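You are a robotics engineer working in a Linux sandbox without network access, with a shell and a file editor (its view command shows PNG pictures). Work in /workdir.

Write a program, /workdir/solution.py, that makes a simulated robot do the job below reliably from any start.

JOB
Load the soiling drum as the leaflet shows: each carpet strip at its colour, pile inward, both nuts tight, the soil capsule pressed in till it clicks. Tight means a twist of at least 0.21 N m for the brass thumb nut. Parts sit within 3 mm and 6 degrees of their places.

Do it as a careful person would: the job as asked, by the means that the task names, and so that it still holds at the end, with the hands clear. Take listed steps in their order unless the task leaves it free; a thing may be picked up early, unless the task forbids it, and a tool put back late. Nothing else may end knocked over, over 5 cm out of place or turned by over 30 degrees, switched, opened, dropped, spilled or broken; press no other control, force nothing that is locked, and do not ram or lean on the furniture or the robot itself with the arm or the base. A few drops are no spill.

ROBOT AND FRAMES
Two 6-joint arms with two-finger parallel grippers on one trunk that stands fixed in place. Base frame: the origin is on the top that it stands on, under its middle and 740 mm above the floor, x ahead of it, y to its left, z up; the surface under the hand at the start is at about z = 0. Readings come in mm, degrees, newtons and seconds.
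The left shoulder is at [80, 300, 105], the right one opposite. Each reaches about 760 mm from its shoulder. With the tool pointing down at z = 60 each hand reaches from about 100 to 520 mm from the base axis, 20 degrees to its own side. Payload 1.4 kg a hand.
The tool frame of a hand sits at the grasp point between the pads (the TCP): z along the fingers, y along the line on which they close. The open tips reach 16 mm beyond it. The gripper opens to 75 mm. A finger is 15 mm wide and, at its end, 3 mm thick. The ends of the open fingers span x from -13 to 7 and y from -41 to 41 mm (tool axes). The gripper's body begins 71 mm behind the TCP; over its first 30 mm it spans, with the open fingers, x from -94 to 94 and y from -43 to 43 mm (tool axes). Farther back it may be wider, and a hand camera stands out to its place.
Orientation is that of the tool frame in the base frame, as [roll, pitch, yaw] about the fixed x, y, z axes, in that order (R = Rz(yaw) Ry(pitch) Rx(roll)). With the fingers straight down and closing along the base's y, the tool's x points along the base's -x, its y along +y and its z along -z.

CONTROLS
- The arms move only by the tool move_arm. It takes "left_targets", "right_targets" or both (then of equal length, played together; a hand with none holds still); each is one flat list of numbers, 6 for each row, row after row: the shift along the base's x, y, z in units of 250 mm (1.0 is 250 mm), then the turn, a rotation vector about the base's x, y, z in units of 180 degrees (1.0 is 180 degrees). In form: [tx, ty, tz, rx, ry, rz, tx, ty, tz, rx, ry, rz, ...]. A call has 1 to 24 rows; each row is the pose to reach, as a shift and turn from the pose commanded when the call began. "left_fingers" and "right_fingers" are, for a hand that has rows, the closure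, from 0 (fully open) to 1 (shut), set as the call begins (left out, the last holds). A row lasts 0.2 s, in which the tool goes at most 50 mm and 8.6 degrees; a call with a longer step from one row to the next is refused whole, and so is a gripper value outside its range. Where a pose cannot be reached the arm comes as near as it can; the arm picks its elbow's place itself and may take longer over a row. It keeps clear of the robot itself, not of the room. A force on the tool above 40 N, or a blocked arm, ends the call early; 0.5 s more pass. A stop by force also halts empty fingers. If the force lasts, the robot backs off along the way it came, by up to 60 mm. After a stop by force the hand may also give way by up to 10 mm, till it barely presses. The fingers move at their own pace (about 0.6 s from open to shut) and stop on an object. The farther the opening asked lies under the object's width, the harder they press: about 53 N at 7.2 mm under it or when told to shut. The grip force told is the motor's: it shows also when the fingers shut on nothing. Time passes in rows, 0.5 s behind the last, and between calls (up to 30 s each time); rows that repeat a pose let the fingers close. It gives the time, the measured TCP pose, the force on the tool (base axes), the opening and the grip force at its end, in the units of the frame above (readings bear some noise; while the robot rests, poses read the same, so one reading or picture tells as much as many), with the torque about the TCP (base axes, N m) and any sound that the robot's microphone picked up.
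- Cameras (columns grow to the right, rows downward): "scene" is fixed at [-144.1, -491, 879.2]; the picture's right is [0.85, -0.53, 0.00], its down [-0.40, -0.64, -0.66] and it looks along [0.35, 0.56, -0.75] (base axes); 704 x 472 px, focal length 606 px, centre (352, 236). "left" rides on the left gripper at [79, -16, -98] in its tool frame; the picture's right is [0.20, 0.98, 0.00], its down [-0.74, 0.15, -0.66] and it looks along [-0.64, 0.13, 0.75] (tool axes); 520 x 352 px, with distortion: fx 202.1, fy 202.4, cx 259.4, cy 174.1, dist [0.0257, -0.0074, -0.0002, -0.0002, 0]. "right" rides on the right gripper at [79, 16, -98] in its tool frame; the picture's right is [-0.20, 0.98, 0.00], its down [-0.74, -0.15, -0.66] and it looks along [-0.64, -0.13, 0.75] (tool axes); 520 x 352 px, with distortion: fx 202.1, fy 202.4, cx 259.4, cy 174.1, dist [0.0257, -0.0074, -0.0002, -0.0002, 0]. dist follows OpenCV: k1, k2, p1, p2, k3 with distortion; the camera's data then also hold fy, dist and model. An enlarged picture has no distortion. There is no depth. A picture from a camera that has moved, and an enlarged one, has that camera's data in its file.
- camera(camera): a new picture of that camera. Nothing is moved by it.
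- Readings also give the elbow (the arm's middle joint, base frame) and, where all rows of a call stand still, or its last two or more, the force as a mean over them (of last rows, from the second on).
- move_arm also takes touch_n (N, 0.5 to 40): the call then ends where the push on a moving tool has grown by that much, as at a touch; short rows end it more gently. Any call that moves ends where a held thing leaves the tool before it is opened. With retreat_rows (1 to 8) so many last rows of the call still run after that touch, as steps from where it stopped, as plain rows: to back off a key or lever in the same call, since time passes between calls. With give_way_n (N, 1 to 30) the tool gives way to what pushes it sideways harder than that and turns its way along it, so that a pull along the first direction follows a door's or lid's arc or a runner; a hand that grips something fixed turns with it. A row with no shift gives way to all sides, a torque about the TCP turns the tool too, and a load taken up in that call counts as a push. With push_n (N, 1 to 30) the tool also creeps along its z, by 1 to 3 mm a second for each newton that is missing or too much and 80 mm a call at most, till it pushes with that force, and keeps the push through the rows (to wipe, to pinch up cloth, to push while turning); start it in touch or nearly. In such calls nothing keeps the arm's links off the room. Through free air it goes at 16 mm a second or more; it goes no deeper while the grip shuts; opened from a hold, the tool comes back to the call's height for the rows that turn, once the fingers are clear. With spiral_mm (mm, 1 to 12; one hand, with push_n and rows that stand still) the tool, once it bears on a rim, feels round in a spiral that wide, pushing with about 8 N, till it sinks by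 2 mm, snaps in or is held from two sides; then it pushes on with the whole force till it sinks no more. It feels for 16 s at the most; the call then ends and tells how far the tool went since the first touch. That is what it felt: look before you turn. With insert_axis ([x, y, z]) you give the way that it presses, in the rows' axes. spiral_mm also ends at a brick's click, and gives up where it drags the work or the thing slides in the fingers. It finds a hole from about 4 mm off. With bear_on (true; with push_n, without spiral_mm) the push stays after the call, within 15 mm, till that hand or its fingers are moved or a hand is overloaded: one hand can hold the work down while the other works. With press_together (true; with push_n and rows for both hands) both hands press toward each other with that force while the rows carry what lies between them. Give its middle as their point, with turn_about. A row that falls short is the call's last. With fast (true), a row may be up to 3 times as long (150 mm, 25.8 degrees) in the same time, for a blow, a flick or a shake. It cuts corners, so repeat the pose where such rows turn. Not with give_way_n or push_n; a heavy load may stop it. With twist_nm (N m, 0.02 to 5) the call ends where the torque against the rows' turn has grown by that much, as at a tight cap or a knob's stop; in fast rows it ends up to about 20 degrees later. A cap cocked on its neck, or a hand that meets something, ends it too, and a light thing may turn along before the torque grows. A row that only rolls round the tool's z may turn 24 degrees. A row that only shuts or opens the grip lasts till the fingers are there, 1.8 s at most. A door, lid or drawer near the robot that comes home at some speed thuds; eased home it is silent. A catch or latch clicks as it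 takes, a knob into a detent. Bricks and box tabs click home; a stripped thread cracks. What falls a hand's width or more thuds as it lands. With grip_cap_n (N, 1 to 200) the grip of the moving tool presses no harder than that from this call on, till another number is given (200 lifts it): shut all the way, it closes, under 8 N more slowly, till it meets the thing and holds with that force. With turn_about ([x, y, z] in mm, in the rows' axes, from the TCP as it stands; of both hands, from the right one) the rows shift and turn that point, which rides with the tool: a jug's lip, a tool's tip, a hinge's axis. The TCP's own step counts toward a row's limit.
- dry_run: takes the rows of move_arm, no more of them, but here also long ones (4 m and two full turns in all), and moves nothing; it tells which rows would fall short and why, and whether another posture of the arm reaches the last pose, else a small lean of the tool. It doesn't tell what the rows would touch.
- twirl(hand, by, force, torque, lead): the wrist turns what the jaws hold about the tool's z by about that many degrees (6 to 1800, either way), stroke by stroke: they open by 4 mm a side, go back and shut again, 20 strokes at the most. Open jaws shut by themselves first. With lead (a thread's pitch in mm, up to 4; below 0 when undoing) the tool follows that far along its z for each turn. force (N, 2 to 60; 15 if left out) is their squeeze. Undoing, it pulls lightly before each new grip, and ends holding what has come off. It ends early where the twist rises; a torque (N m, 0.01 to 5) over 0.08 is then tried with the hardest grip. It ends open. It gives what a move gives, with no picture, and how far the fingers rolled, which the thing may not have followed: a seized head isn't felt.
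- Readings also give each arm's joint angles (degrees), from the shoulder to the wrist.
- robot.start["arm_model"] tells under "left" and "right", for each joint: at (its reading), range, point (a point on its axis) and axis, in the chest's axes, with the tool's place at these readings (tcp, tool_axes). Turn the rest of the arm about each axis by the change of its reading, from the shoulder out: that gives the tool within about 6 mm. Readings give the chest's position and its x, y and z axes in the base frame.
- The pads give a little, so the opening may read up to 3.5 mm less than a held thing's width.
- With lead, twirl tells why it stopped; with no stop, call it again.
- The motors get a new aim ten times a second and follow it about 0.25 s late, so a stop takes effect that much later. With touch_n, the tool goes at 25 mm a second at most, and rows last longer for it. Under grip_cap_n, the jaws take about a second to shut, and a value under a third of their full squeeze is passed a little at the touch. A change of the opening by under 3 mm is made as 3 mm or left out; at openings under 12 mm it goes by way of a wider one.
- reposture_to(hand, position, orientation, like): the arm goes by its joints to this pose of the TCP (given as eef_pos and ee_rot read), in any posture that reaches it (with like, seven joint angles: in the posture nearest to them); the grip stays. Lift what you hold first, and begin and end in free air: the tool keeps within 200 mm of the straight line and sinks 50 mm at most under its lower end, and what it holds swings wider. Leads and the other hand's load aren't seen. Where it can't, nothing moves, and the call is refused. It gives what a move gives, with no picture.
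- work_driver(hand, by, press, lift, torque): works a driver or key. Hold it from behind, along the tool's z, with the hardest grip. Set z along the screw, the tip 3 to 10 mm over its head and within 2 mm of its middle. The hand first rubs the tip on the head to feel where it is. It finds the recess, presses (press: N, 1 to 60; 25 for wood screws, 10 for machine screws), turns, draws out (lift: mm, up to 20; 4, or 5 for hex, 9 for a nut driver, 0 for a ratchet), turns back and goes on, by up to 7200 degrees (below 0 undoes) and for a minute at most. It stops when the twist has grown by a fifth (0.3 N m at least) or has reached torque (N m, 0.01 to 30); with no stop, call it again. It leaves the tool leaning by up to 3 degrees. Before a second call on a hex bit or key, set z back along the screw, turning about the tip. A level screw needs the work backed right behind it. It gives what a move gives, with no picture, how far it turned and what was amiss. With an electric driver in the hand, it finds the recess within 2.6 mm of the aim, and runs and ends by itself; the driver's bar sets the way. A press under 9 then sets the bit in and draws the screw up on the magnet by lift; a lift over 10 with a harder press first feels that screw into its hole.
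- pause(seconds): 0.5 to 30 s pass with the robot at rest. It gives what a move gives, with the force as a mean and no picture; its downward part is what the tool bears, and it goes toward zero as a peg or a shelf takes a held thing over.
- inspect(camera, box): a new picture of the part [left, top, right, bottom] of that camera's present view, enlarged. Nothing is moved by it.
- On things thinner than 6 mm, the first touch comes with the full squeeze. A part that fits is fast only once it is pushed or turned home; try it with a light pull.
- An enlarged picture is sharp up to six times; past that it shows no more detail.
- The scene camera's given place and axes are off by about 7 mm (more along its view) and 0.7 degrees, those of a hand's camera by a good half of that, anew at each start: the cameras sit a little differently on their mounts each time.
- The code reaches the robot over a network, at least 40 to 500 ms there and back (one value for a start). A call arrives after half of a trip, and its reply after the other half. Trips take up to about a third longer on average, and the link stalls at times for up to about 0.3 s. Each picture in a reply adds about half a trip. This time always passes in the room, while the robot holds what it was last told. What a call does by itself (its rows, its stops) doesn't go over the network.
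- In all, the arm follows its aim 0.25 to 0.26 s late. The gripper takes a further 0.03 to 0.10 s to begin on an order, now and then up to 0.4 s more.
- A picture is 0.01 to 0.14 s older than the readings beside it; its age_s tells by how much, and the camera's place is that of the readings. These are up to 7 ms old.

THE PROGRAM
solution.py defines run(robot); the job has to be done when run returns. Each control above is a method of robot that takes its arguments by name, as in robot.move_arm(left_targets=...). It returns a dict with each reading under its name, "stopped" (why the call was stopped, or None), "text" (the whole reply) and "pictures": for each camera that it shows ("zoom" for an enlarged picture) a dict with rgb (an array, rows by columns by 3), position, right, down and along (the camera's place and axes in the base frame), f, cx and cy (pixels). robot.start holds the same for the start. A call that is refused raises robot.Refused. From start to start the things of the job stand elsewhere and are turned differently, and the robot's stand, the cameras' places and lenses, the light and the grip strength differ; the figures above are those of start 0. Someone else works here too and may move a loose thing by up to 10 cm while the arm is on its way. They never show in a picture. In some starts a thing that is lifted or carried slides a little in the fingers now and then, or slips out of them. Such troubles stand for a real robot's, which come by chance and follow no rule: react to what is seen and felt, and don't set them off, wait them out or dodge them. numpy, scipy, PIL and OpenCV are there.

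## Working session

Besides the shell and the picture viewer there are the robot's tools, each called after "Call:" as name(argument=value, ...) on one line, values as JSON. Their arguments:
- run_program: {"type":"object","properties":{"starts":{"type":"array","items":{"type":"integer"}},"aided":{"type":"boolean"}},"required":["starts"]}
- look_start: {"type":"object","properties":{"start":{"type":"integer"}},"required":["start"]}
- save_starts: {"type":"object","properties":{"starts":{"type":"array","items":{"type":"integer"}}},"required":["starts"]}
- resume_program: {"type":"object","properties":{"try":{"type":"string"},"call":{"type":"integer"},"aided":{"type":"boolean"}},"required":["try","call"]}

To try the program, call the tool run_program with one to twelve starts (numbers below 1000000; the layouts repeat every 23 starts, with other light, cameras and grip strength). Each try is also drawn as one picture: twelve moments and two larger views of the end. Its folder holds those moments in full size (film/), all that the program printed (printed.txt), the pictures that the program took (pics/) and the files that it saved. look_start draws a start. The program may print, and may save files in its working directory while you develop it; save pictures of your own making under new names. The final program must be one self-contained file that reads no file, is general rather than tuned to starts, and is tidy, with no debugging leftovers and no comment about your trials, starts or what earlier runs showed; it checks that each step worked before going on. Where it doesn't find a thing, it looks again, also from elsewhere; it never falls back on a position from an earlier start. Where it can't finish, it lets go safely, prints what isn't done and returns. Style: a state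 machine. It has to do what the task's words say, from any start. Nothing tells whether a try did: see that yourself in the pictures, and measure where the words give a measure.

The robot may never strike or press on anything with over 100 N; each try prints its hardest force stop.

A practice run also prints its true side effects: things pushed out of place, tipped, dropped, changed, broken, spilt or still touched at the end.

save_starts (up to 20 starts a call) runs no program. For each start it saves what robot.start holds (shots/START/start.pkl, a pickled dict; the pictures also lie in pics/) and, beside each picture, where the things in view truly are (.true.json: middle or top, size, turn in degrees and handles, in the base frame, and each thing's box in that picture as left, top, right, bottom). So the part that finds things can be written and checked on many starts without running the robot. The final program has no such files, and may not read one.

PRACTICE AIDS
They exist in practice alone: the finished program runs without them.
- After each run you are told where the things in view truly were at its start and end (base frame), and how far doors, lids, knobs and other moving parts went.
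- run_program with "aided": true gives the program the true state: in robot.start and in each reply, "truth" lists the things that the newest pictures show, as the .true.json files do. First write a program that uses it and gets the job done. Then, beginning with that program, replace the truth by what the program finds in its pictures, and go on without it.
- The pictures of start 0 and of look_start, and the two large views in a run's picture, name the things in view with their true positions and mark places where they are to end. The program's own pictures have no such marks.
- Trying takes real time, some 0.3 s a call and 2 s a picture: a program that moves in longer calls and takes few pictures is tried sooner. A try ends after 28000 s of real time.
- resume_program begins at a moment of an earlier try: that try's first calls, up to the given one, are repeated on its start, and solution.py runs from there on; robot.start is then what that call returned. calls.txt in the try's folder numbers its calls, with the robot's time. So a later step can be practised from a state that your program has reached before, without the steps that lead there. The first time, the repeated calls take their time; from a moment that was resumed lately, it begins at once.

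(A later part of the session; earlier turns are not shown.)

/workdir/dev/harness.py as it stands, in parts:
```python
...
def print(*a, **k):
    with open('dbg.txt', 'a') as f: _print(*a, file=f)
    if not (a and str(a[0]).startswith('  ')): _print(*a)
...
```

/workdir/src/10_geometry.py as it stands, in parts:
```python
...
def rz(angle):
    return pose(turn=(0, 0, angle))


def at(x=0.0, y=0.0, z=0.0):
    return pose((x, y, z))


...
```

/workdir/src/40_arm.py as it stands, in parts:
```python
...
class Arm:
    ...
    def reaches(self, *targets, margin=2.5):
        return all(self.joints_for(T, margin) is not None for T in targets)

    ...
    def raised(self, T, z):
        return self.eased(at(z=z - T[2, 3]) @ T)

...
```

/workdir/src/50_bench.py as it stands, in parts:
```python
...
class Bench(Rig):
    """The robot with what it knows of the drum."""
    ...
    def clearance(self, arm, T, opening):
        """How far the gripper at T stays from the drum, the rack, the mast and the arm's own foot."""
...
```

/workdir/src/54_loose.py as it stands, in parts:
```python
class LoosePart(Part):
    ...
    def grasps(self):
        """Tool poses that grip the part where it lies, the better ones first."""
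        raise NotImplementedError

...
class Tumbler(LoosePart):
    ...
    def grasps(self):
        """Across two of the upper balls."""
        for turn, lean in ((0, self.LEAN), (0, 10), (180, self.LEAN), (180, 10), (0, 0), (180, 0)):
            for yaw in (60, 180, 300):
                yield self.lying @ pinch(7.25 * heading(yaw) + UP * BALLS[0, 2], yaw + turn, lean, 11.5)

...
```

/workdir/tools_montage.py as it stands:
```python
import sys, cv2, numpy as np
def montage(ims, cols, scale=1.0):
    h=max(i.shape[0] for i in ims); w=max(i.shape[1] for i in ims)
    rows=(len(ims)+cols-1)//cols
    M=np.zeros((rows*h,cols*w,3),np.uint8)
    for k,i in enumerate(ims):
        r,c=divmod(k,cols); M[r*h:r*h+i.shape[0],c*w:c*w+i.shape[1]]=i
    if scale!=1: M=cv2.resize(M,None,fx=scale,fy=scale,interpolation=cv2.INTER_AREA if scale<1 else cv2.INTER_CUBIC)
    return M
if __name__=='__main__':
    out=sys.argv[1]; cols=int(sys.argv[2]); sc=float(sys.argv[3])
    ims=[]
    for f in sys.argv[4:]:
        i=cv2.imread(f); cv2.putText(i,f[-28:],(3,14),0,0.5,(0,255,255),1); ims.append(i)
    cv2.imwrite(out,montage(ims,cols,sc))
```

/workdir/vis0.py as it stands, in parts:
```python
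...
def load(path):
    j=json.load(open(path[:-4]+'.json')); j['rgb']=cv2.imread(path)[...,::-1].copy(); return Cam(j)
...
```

```bash
cd /workdir && ls runs | tail -12; for s in 7; do grep -v '] stopped' runs/025_start$s/dbg.txt | cut -c1-150 | awk '/tumbler/{f=1} f' | head -150; done
```

```text
017_start2
018_start2
019_start2
020_start2
021_start2
022_start2
023_start2
024_start2
025_start11
025_start18
025_start3
025_start7
  [199 300s] == find tumbler
  [204 308s] fit tumbler [ 192.09 -230.33    0.18   -0.23    0.08    3.77] [-7.31 -8.67  0.18] 29 1.0
  [213 321s] fit tumbler [ 192.48 -230.4    -0.56   -0.09    0.14    3.81] [ 1.7   0.41 -0.56] 47 0.98
  [213 321s] == pick tumbler
  [217 329s] fit tumbler [ 193.2  -230.8     0.22   -0.23    0.08    3.54] [ 0.69 -0.44  0.22] 56 0.98
  [219 330s] fit tumbler [ 193.75 -230.66    0.29   -0.28    0.22    3.37] [0.56 0.1  0.29] 43 0.93
  [223 336s] take tumbler 42.0 [ 0.42  0.09 -0.01 -0.1  -0.14  0.02]
  [224 337s] == place tumbler
  [227 342s] drum right [ 0.02 -1.15  0.19  0.16  0.07  0.05] 128 0.81 0.29
  [228 342s] held [-0.34 -0.27 -0.32 -0.27  0.67 -0.09] 0.88 0.3898234821726855 42.0
  [234 351s] lag [ 0.4  1.1 -2.1] [-1.3   0.18  8.69 -0.44  0.73 90.04]
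  [236 355s] == check tumbler
  [240 364s] drum left [ 0.27  0.24  0.24 -0.09  0.07 -0.1 ] 151 0.94 0.31
  [241 364s] fit tumbler [285.09 109.34   4.32   0.02   0.21 -29.02] [-2.29 -1.94 -1.68] 29 0.53
tumbler, check: it is not in its place
  [241 364s] == find tumbler
  [250 375s] fit tumbler [110.11 -71.05   0.05   0.01  -0.    11.13] [ 8.85 10.06  0.05] 5 0.09
tumbler, find: it is not found
  [262 393s] == recover tumbler
  [265 397s] == check tumbler
  [268 401s] drum left [ 0.11  0.07  0.17 -0.16  0.05  0.  ] 148 0.92 0.3
  [269 401s] fit tumbler [285.49 109.05   3.32  -0.21   0.31 -31.41] [-1.88 -2.23 -2.68] 32 0.59
  [269 401s] == secure tumbler
  [269 401s] == find seal ring
  [275 408s] fit seal ring [375.1  531.55  -0.46   0.37  -0.35   2.56] [-0.12  0.   -0.46] 115 0.96
  [275 408s] == pick seal ring
  [279 415s] fit seal ring [375.22 529.51   1.37   0.45  -0.04   2.55] [ 0.03 -2.04  1.37] 102 0.85
  [281 416s] fit seal ring [375.72 529.45   2.04   0.62  -0.03   2.56] [ 0.5  -0.07  2.04] 98 0.82
  [285 422s] take seal ring 9.7 [-1.4  -0.09 -2.55 -0.08  0.1   0.19]
  [286 423s] == place seal ring
  [289 430s] drum left [ 1.42  0.74  0.29  0.04 -0.09 -0.06] 174 0.75 0.24
  [290 430s] held [ 2.86  2.89  1.89  0.96 -0.05  0.  ] 0.66 0.46962325961543444 9.7
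  [294 434s] drum left [-0.32 -0.83  0.25 -0.01  0.14  0.03] 141 0.59 0.21
  [295 434s] held [ 0.41 -0.38  0.57 -0.33  0.03  0.  ] 0.69 0.5813444872348971 9.7
  [298 438s] aim [   0.19    0.94   86.95    0.08   -0.07 -130.35]
  [299 439s] lag 4.539688933331959 [ 0.3 -0.3  4.2]
  [300 439s] held [-0.05  0.19 -0.21 -0.04 -0.14 -0.  ] 0.53 0.599636143606233 9.7
  [302 444s] == check seal ring
  [305 447s] drum left [-0.99  0.6  -0.18  0.15  0.11 -0.28] 78 0.74 0.32
  [305 447s] check [-0.3   1.   -1.16 -0.03 -0.01  0.  ] 0.5595238095238095
  [305 447s] == secure seal ring
  [305 447s] == find lid
  [310 454s] fit lid [ 349.63 -156.      0.82   -0.36    0.33   -0.16] [-4.51 -1.74  0.82] 210 0.91 1.0
  [310 454s] == pick lid
  [314 460s] fit lid [ 353.25 -153.69    0.86   -0.55    0.17   -0.13] [3.62 2.32 0.04] 178 0.91 1.0
  [316 462s] fit lid [ 353.85 -154.39    0.93   -0.55    0.24   -0.24] [ 0.6  -0.7   0.07] 160 0.8 1.0
  [319 466s] take lid 35.5 [ 0.81  1.07 -1.26  0.5  -0.07  0.15]
  [320 467s] == place lid
  [321 467s] held right [ 0.2  -0.53 -0.21 -0.92  0.1   0.04] 0.73 [0.34 0.34] 35.5
  [321 467s]    at [  62.93 -268.52    6.17   -1.49    2.34    1.23]
  [324 473s] drum left [-0.92  1.36 -1.37  0.18  0.13 -0.06] 152 0.73 0.27
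  [327 478s] held left [-0.84  2.   -1.69  0.04 -0.06 -0.  ] 0.66 [0.3  0.24] 35.3
  [327 478s]    at [ -0.23  -0.32 136.31  -1.22  -0.21   0.23]
  [331 482s] held left [-0.05 -0.48  0.66  0.14 -0.13 -0.  ] 0.65 [0.32 0.24] 35.3
  [331 482s]    at [ -0.67  -1.05 125.19   0.04  -0.15   0.05]
  [331 482s] holes [-0.59 -1.05  3.14 -0.74 -1.05  3.24]
  [334 484s] held left [-0.12 -0.16 -0.38  0.02  0.04  0.  ] 0.62 [0.31 0.25] 35.3
  [334 484s]    at [  1.07  -0.67 128.73   0.35  -0.07  -0.17]
  [334 484s] holes [ 0.81 -0.67  6.2   1.33 -0.67  7.27]
  [337 486s] held left [ 0.32  0.04  0.07 -0.08 -0.07 -0.  ] 0.65 [0.31 0.24] 35.3
  [337 486s]    at [  0.91  -0.09 124.75  -0.35   0.09  -0.14]
  [337 486s] holes [ 0.69 -0.09  3.28  1.12 -0.09  2.22]
  [340 489s] held left [ 0.45 -0.15 -0.09  0.05 -0.02  0.  ] 0.64 [0.32 0.25] 35.3
  [340 489s]    at [  0.59  -0.71 126.38   0.12  -0.11   0.27]
  [340 489s] holes [ 1.   -0.71  4.2   0.18 -0.72  4.56]
  [343 492s] held left [-0.02 -0.32  1.04  0.04  0.02 -0.  ] 0.63 [0.31 0.24] 35.3
  [343 492s]    at [ -0.11  -2.1  121.37  -0.09  -0.49   0.33]
  [343 492s] lag [-0.6 -1.9  1.4] [ 0.39 -2.1  -0.49 -0.6  -2.1  -0.77]
  [345 494s] held left [-0.5   0.13  0.1   0.14  0.02 -0.  ] 0.62 [0.32 0.25] 35.3
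  [345 494s]    at [ -0.01  -2.25 121.48   0.13  -0.4    0.17]
  [345 494s] lag [0.  1.8 6. ] [ 0.26 -2.25 -0.72 -0.27 -2.25 -0.32]
  [347 495s] held left [ 0.36 -0.39  0.18 -0.32 -0.    0.  ] 0.67 [0.3  0.24] 35.3
  [347 495s]    at [ -0.11  -1.96 121.36  -0.05  -0.41   0.17]
  [347 495s] lag [-0.2  0.1  6.6] [ 0.15 -1.95 -0.56 -0.37 -1.96 -0.72]
   [348] right hand out of reach, approached as far as the arm can: row 1 (row 1: the arm would meet the other arm; short by 4.0 mm and 0.0 degrees)
  [349 496s] held left [ 0.06 -0.1   0.22 -0.01  0.03  0.  ] 0.63 [0.32 0.25] 35.3
  [349 496s]    at [ -0.12  -1.93 121.39  -0.06  -0.38   0.16]
  [349 496s] lag [-1.8 -4.4  3.6] [ 0.12 -1.93 -0.52 -0.36 -1.93 -0.71]
  [351 498s] held left [-1.32 -1.5  -0.1  -3.24  2.77  0.  ] 0.65 [0.31 0.25] 35.5
  [351 498s]    at [  1.19   0.07 117.41  -2.66   2.27  -1.04]
  [351 498s] lag [-0.8 -0.5  4.2] [-0.3   0.18 -0.54  2.68 -0.03 -8.63]
  [353 499s] held left [ 1.72 -4.52 -1.16 -2.38  1.84 -0.  ] 0.24 [0.61 0.5 ] 35.3
  [353 499s]    at [ 12.96   2.5  106.28  -2.15   0.79   0.68]
lid, place: it is not seen in the hand
  [353 499s] == recover lid
  [355 502s] == place lid
  [356 502s] held right [ 2.04  1.45 -2.76 -2.84  2.6   0.11] 0.37 [0.62 0.67] 35.3
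  [356 502s]    at [ 12.62   7.16 115.5   -4.05   3.04   0.82]
  [357 502s] drum left [-0.11 -0.38 -0.42 -0.05  0.08 -0.13] 127 0.62 0.3
  [360 505s] held left [-5.38 -4.06  2.07 -1.85  2.44 -0.  ] 0.3 [0.62 0.47] 35.3
  [360 505s]    at [ -8.65  -6.19 138.3   -2.68   2.78   0.51]
lid, place: it is not seen in the hand
  [360 505s] == recover lid
  [362 508s] == place lid
  [363 508s] held right [-0.13 -1.24  0.3  -1.73 -0.04  2.24] 0.31 [0.6  0.62] 35.3
  [363 508s]    at [ -3.34  -2.72 168.66  -2.05   0.12   2.91]
lid, place: it is not seen in the hand
  [363 508s] == recover lid
  [365 511s] == place lid
  [366 511s] held right [-1.27 -3.04  0.56 -2.33  0.43  7.74] 0.38 [0.56 0.64] 35.3
  [366 511s]    at [ -4.68  -3.14 199.42  -2.65   0.63   8.52]
  [367 511s] drum left [-0.1  -0.02 -0.1   0.02  0.05  0.02] 123 0.6 0.3
  [369 513s] held left [-4.15 -3.1   1.15 -2.31  1.81  0.  ] 0.26 [0.54 0.45] 35.3
  [369 513s]    at [ -5.19  -3.47 136.13  -3.13   2.03   0.03]
lid, place: it is not seen in the hand
  [369 513s] == recover lid
  [371 516s] == place lid
  [372 516s] held right [-2.66 -1.02  1.22  1.77 -0.1   3.99] 0.29 [1.02 0.7 ] 35.3
  [372 516s]    at [ -4.95  -3.62 171.47   1.48  -0.32   4.09]
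lid, place: it is not seen in the hand
  [372 516s] == stop lid
Not done: lid, thumb nut 1, thumb nut 2, soil capsule
real 945 s cpu 20 s calls 374 robot 524 s
```

View /workdir/start0/pics/000_scene.png

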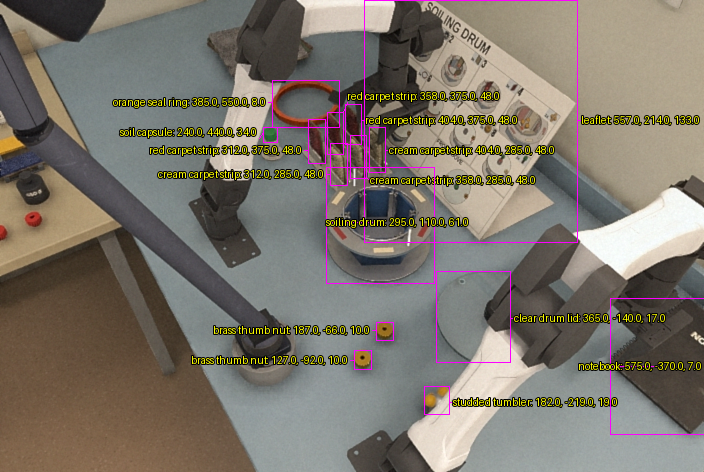

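```bash
cd /workdir && ls shots | tr '\n' ' '; ls shots/1 shots/1/pics; python3 - <<'E'
import json,glob
for s in range(23):
    f=glob.glob('shots/%d/pics/*scene*.true.json'%s)
    if not f: print(s,'none'); continue
    d=json.load(open(f[0]))
    if s==1: print(json.dumps(d)[:600])
    L=d if isinstance(d,list) else d.get('things',d)
    print(s,[(t['name'].split()[-1],[round(x) for x in (t.get('middle') or t.get('top'))[:2]]) for t in L if not any(k in t['name'] for k in('strip','drum ','soiling','capsule')) or 'lid' in t['name']])
E
```

```text
0 1 10 11 12 13 14 15 16 17 18 19 2 20 21 22 3 4 5 6 7 8 9 shots/1:
pics
start.pkl

shots/1/pics:
000_left.json
000_left.png
000_left.true.json
000_right.json
000_right.png
000_right.true.json
000_scene.json
000_scene.png
000_scene.true.jsonTraceback (most recent call last):
  File "<stdin>", line 8, in <module>
TypeError: 'NoneType' object is not subscriptable
```

```bash
cd /workdir && python3 - <<'E'
import json,glob
d=json.load(open('shots/1/pics/000_scene.true.json'))
print(json.dumps(d)[:700])
E
```

```text
{"time_s": 0.0, "things": [{"name": "cream carpet strip", "centre": [312.0, 285.0, 48.0], "size": [50.0, 11.0, 86.0], "yaw": -90.0, "tilt": 3, "foot_top_z": [5.0, 91.0], "box": [331, 160, 349, 204]}, {"name": "red carpet strip", "centre": [312.0, 375.0, 48.0], "size": [50.0, 11.0, 86.0], "yaw": -90.0, "tilt": 3, "foot_top_z": [5.0, 91.0], "box": [306, 135, 325, 182]}, {"name": "cream carpet strip", "centre": [358.0, 285.0, 48.0], "size": [50.0, 11.0, 86.0], "yaw": -90.0, "tilt": 3, "foot_top_z": [5.0, 91.0], "box": [351, 151, 369, 196]}, {"name": "red carpet strip", "centre": [358.0, 375.0, 48.0], "size": [50.0, 11.0, 86.0], "yaw": -90.0, "tilt": 3, "foot_top_z": [5.0, 91.0], "box": [326, 12
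```

```bash
cd /workdir && cat > t10.py <<'E'
from devlib import *
import json
class R: pass
for s in range(23):
    st=pickle.load(open('shots/%d/start.pkl'%s,'rb'))
    L=json.load(open('shots/%d/pics/000_scene.true.json'%s))['things']
    r=R(); r.start=st
    b=Bench(r); b.drum=at(295,110); b.rack=at(358,375)@rz(-90)
    out=[]
    for t in L:
        if 'tumbler' in t['name']:
            for arm in (b.left,b.right):
                ok=[]
                for yaw in range(0,120,20):
                    p=Tumbler(b,arm); p.lying=at(*t['centre'][:2])@rz(yaw)
                    n=0
                    for T in list(p.grasps())[:3]:
                        try:
                            if arm.reaches(T,at(z=18)@T,margin=3) and b.clearance(arm,T,62)>5:
                                arm.raised(T,160); n+=1
                        except Trouble: pass
                    ok.append(n)
                out.append(ok)
    print(s,[(t['name'].split()[-1],[round(x) for x in t['centre'][:2]]) for t in L if not any(k in t['name'] for k in('strip','soiling','capsule','ring')) ],out)
E
python3 t10.py
```

```text
0 [('tumbler', [182, -219]), ('lid', [365, -140]), ('nut', [187, -66]), ('nut', [127, -92]), ('leaflet', [557, 214]), ('notebook', [575, -370])] [[1, 1, 0, 1, 1, 1], [1, 2, 2, 2, 0, 0]]
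1 [('tumbler', [125, -109]), ('lid', [374, -139]), ('nut', [138, 39]), ('nut', [239, -129]), ('notebook', [575, -370]), ('leaflet', [588, 110])] [[2, 2, 2, 2, 2, 1], [1, 1, 2, 2, 2, 2]]
2 [('tumbler', [121, -130]), ('lid', [367, -151]), ('nut', [157, 48]), ('nut', [207, -136]), ('notebook', [575, -370]), ('leaflet', [585, 111])] [[2, 2, 2, 2, 2, 1], [0, 0, 2, 2, 2, 2]]
3 [('tumbler', [190, -215]), ('lid', [369, -165]), ('nut', [117, -29]), ('nut', [168, -89]), ('leaflet', [558, 179]), ('notebook', [575, -370])] [[1, 1, 0, 1, 1, 1], [1, 2, 2, 2, 0, 0]]
4 [('tumbler', [141, -91]), ('lid', [369, -157]), ('nut', [209, -22]), ('nut', [204, -114]), ('notebook', [575, -370]), ('leaflet', [588, 110])] [[2, 2, 2, 2, 2, 1], [1, 1, 2, 2, 2, 2]]
5 [('tumbler', [167, -215]), ('lid', [365, -140]), ('nut', [94, 19]), ('nut', [234, -78]), ('notebook', [575, -370]), ('leaflet', [586, 57])] [[1, 1, 0, 1, 1, 1], [0, 1, 2, 2, 1, 0]]
6 [('tumbler', [136, -100]), ('lid', [375, -132]), ('nut', [104, 48]), ('nut', [230, -39]), ('notebook', [575, -370]), ('leaflet', [588, 110])] [[2, 2, 2, 2, 2, 1], [1, 1, 2, 2, 2, 2]]
7 [('tumbler', [208, -232]), ('lid', [366, -153]), ('nut', [156, -22]), ('nut', [114, -83]), ('leaflet', [554, 201]), ('notebook', [575, -370])] [[0, 0, 0, 0, 0, 0], [1, 2, 2, 2, 0, 0]]
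8 [('tumbler', [129, -173]), ('lid', [371, -161]), ('nut', [203, -82]), ('nut', [114, -51]), ('notebook', [575, -370]), ('leaflet', [588, 110])] [[1, 2, 2, 2, 1, 1], [0, 0, 1, 2, 2, 0]]
9 [('tumbler', [84, -112]), ('lid', [369, -138]), ('nut', [140, 25]), ('nut', [121, -41]), ('notebook', [575, -370]), ('leaflet', [588, 110])] [[1, 2, 2, 2, 2, 0], [2, 0, 1, 2, 2, 2]]
10 [('tumbler', [115, -108]), ('lid', [365, -140]), ('nut', [192, -60]), ('nut', [206, -115]), ('notebook', [575, -370]), ('leaflet', [585, 107])] [[1, 1, 2, 2, 2, 1], [1, 1, 2, 2, 2, 2]]
11 [('tumbler', [213, -250]), ('lid', [365, -140]), ('nut', [168, -65]), ('nut', [109, -127]), ('leaflet', [566, 196]), ('notebook', [575, -370])] [[0, 0, 0, 0, 0, 0], [2, 2, 2, 0, 0, 1]]
12 [('tumbler', [185, -249]), ('lid', [371, -156]), ('nut', [179, -65]), ('nut', [87, -115]), ('notebook', [575, -370]), ('leaflet', [588, 110])] [[0, 0, 0, 0, 0, 0], [1, 2, 2, 0, 0, 1]]
13 [('tumbler', [128, -149]), ('lid', [365, -140]), ('nut', [146, 29]), ('nut', [208, -58]), ('leaflet', [552, 200]), ('notebook', [575, -370])] [[2, 2, 2, 2, 1, 1], [0, 0, 1, 2, 2, 2]]
14 [('tumbler', [163, -220]), ('lid', [376, -156]), ('nut', [89, 2]), ('nut', [228, -72]), ('leaflet', [592, 180]), ('notebook', [575, -370])] [[1, 1, 0, 1, 1, 1], [1, 1, 2, 1, 0, 0]]
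15 [('tumbler', [138, -210]), ('lid', [375, -149]), ('nut', [129, -18]), ('nut', [232, -174]), ('notebook', [575, -370]), ('leaflet', [591, 135])] [[1, 1, 2, 1, 1, 1], [0, 0, 0, 0, 0, 0]]
16 [('tumbler', [126, -91]), ('lid', [371, -138]), ('nut', [213, -24]), ('nut', [224, -130]), ('notebook', [575, -370]), ('leaflet', [588, 117])] [[2, 1, 2, 2, 2, 1], [1, 1, 1, 2, 2, 2]]
17 [('tumbler', [186, -214]), ('lid', [365, -140]), ('nut', [185, -68]), ('nut', [87, -45]), ('notebook', [575, -370]), ('leaflet', [582, 146])] [[1, 1, 0, 1, 1, 1], [1, 2, 2, 2, 0, 0]]
18 [('tumbler', [112, -163]), ('lid', [374, -133]), ('nut', [93, 34]), ('nut', [203, -28]), ('notebook', [575, -370]), ('leaflet', [588, 110])] [[1, 2, 2, 2, 1, 1], [0, 0, 1, 2, 2, 2]]
19 [('tumbler', [149, -141]), ('lid', [370, -158]), ('nut', [226, -93]), ('nut', [183, -34]), ('notebook', [575, -370]), ('leaflet', [588, 83])] [[1, 2, 2, 2, 2, 1], [0, 1, 2, 2, 2, 2]]
20 [('tumbler', [125, -185]), ('lid', [365, -140]), ('nut', [200, -58]), ('nut', [147, -90]), ('leaflet', [563, 201]), ('notebook', [575, -370])] [[1, 2, 2, 2, 1, 1], [0, 0, 1, 2, 2, 0]]
21 [('tumbler', [137, -224]), ('lid', [365, -140]), ('nut', [156, -25]), ('nut', [108, -109]), ('notebook', [575, -370]), ('leaflet', [584, 117])] [[1, 1, 0, 1, 1, 1], [0, 0, 0, 0, 1, 0]]
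22 [('tumbler', [208, -227]), ('lid', [365, -140]), ('nut', [126, 26]), ('nut', [139, -116]), ('notebook', [575, -370]), ('leaflet', [579, 113])] [[1, 0, 0, 0, 0, 1], [1, 2, 2, 2, 0, 0]]
```

```bash
cd /workdir && grep -h -B2 -A2 'wiggle' runs/025*/dbg.txt | grep -v '] stopped' | cut -c1-130 | head -40; echo; grep -h ' aim ' runs/025_start{3,7}/dbg.txt | cut -c1-100;  grep -v '] stopped' runs/025_start11/dbg.txt | cut -c1-150 | awk '/find lid/{f=1} f' | head -60; python3 - <<'E'
import json
print([[t['yaw'] for t in json.load(open('/workdir/shots/%d/pics/000_scene.true.json'%s))['things'] if 'lid' in t['name']] for s in range(23)])
E
```

```text
  [377 553s] lag 8.340478276908726 [-1.   0.5 -0.6]
  [378 554s] wiggle [-0.38  0.5  -3.14  0.51  0.3   0.29] [-1.6  0.8 -0.1]
  [379 555s] wiggle [-0.17  0.89 -4.64  0.2   0.39  0.23] [ 0.7 -1.5 -0.6]
  [380 557s] lag -0.018378014114432517 [ 0.1 -0.8  1.2]
  [381 557s] held [-0.06 -0.17 -0.13 -0.03  0.46  0.  ] 0.72 0.47876186349482974 26.7

  [61 105s] aim [-0.6   0.42 -8.69  0.42 -0.    0.09]
  [88 147s] aim [ 0.43  0.19 -9.42  0.09 -0.26  0.03]
  [114 187s] aim [ -0.16   0.4  -10.76   0.17  -0.04   0.07]
  [141 227s] aim [-0.45  0.07 -9.94  0.14  0.04  0.31]
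  [169 268s] aim [  0.05   0.75 -10.59   0.09  -0.2   -0.17]
  [195 310s] aim [-0.45 -0.04 -9.68  0.01 -0.02  0.07]
  [62 101s] aim [ 0.26  0.77 -9.57  0.07  0.1  -0.01]
  [88 140s] aim [  0.01  -0.94 -10.09   0.01  -0.01  -0.12]
  [113 176s] aim [ -0.47   0.42 -10.22   0.16   0.15  -0.11]
  [140 214s] aim [  0.23  -0.33 -10.18  -0.25  -0.01   0.08]
  [166 250s] aim [ 0.07  0.23 -8.54 -0.26  0.97  0.05]
  [191 289s] aim [-0.84  0.23 -9.73  0.13  0.26 -0.06]
  [298 438s] aim [   0.19    0.94   86.95    0.08   -0.07 -130.35]
  [307 462s] == find lid
  [314 469s] fit lid [ 364.44 -126.67    0.45   -0.34    0.29   -0.66] [-4.   -1.92  0.45] 208 0.9 1.0
  [314 469s] == pick lid
  [318 476s] fit lid [ 364.83 -128.32    0.05   -0.56    0.35   -1.  ] [ 0.42 -1.64 -0.4 ] 168 0.87 1.0
  [320 477s] fit lid [ 364.64 -129.08    0.13   -0.45    0.37   -1.11] [-0.18 -0.77  0.08] 156 0.78 1.0
  [326 485s] take lid 35.7 [-0.41  0.1  -1.52  0.08  0.06  0.17]
  [327 486s] == place lid
  [328 486s] held right [ 0.95  0.18  1.11 -0.6   0.03 -0.03] 0.71 [0.37 0.37] 35.7
  [328 486s]    at [  57.45 -257.59    6.83   -1.91    2.3    -0.08]
  [331 492s] drum left [-1.73  1.69 -1.47  0.18  0.52 -0.37] 150 0.72 0.29
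  [334 497s] held left [-2.89  1.84 -0.56  0.06 -0.61  0.  ] 0.64 [0.29 0.24] 35.7
  [334 497s]    at [ -2.79  -1.63 133.95  -0.78  -0.67   0.42]
  [338 501s] held left [ 1.12 -0.45 -0.14  0.14  0.02  0.  ] 0.62 [0.29 0.24] 35.7
  [338 501s]    at [  3.3   -0.23 128.7    0.28  -0.21  -0.27]
  [338 501s] holes [ 2.89 -0.23  6.28  3.7  -0.24  7.12]
  [341 503s] held left [ 0.74 -0.07 -0.21 -0.01  0.05  0.  ] 0.61 [0.31 0.25] 35.7
  [341 503s]    at [  1.13  -0.09 123.64  -0.09   0.2    0.16]
  [341 503s] holes [ 1.37 -0.09  1.77  0.9  -0.09  1.51]
  [344 506s] held left [ 0.07 -0.26 -0.09  0.01  0.01  0.  ] 0.61 [0.31 0.25] 35.7
  [344 506s]    at [ -0.41   0.29 125.53  -0.07   0.09  -0.05]
  [344 506s] holes [-0.48  0.29  3.64 -0.33  0.29  3.42]
  [346 508s] held left [-0.38  0.73  0.24  0.07 -0.15 -0.  ] 0.64 [0.31 0.25] 35.7
  [346 508s]    at [ -0.95  -0.04 115.3   -0.08   0.01  -0.12]
  [346 508s] lag [ 0.9  1.6 -2.5] [-1.13 -0.04 -6.57 -0.77 -0.04 -6.83]
  [348 511s] held left [-0.09  0.27  0.58  0.08  0.14 -0.  ] 0.63 [0.36 0.28] 35.7
  [348 511s]    at [-0.57  0.08 94.64  0.59 -0.23 -0.02]
  [348 511s] lag 1.9818715771168343 [ 0.5  2.4 -1.1] [ -0.6    0.08 -28.25  -0.54   0.07 -26.48]
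  [350 514s] == check lid
  [352 519s] drum left [ 0.21  0.3  -0.08  0.02 -0.05  0.08] 118 0.57 0.3
  [352 519s] check [-0.59 -0.09  0.19  0.1  -0.2   0.  ] 0.7464788732394366
  [352 519s] == secure lid
  [352 519s] == find thumb nut 1
  [356 523s] fit thumb nut 1 [ 114.37 -109.53    0.79   -0.23   -0.06   -0.17] [-0.17  6.26  0.79] 66 0.72
  [356 523s] == pick thumb nut 1
  [360 530s] fit thumb nut 1 [ 109.68 -109.4     1.47    0.02    0.01   -0.57] [-4.69  0.12  1.47] 72 0.78
  [362 532s] fit thumb nut 1 [ 109.54 -109.35    2.37    0.07    0.04   -0.57] [-0.14  0.04  2.37] 67 0.73
  [367 539s] take thumb nut 1 26.7 [-0.01 -0.76  1.34  0.18 -0.02  0.12]
  [368 540s] == place thumb nut 1
  [371 546s] drum left [-0.48  1.27  0.48  0.75  0.06 -0.46] 134 0.52 0.27
  [372 546s] held [-0.22  0.62 -0.89  0.9   0.34  0.  ] 0.68 0.49411303411496604 26.7
  [375 550s] aim [-0.37 -0.07 -0.32  0.08  0.04 -0.13]
  [377 553s] lag 8.340478276908726 [-1.   0.5 -0.6]
  [378 554s] wiggle [-0.38  0.5  -3.14  0.51  0.3   0.29] [-1.6  0.8 -0.1]
  [379 555s] wiggle [-0.17  0.89 -4.64  0.2   0.39  0.23] [ 0.7 -1.5 -0.6]
  [380 557s] lag -0.018378014114432517 [ 0.1 -0.8  1.2]
  [381 557s] held [-0.06 -0.17 -0.13 -0.03  0.46  0.  ] 0.72 0.47876186349482974 26.7
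  [381 557s] now [ -0.56   0.49 111.85  -0.07   0.68  33.44]
  [383 560s] == check thumb nut 1
thumb nut 1, check: a pose is out of the left arm's reach
  [384 562s] == recover thumb nut 1
  [387 566s] == check thumb nut 1
thumb nut 1, check: a pose is out of the left arm's reach
  [387 566s] == recover thumb nut 1
thumb nut 1, recover: a line is out of the left arm's reach
  [389 569s] == recover thumb nut 1
thumb nut 1, recover: a line is out of the left arm's reach
  [391 572s] == recover thumb nut 1
thumb nut 1, recover: a line is out of the left arm's reach
  [393 575s] == stop thumb nut 1
Not done: thumb nut 1, thumb nut 2, soil capsule
[[-90.0], [-91.0], [-89.0], [-92.0], [-88.0], [-90.0], [-88.0], [-89.0], [-93.0], [-93.0], [-90.0], [-90.0], [-89.0], [-90.0], [-90.0], [-92.0], [-88.0], [-90.0], [-89.0], [-93.0], [-90.0], [-90.0], [-90.0]]
```

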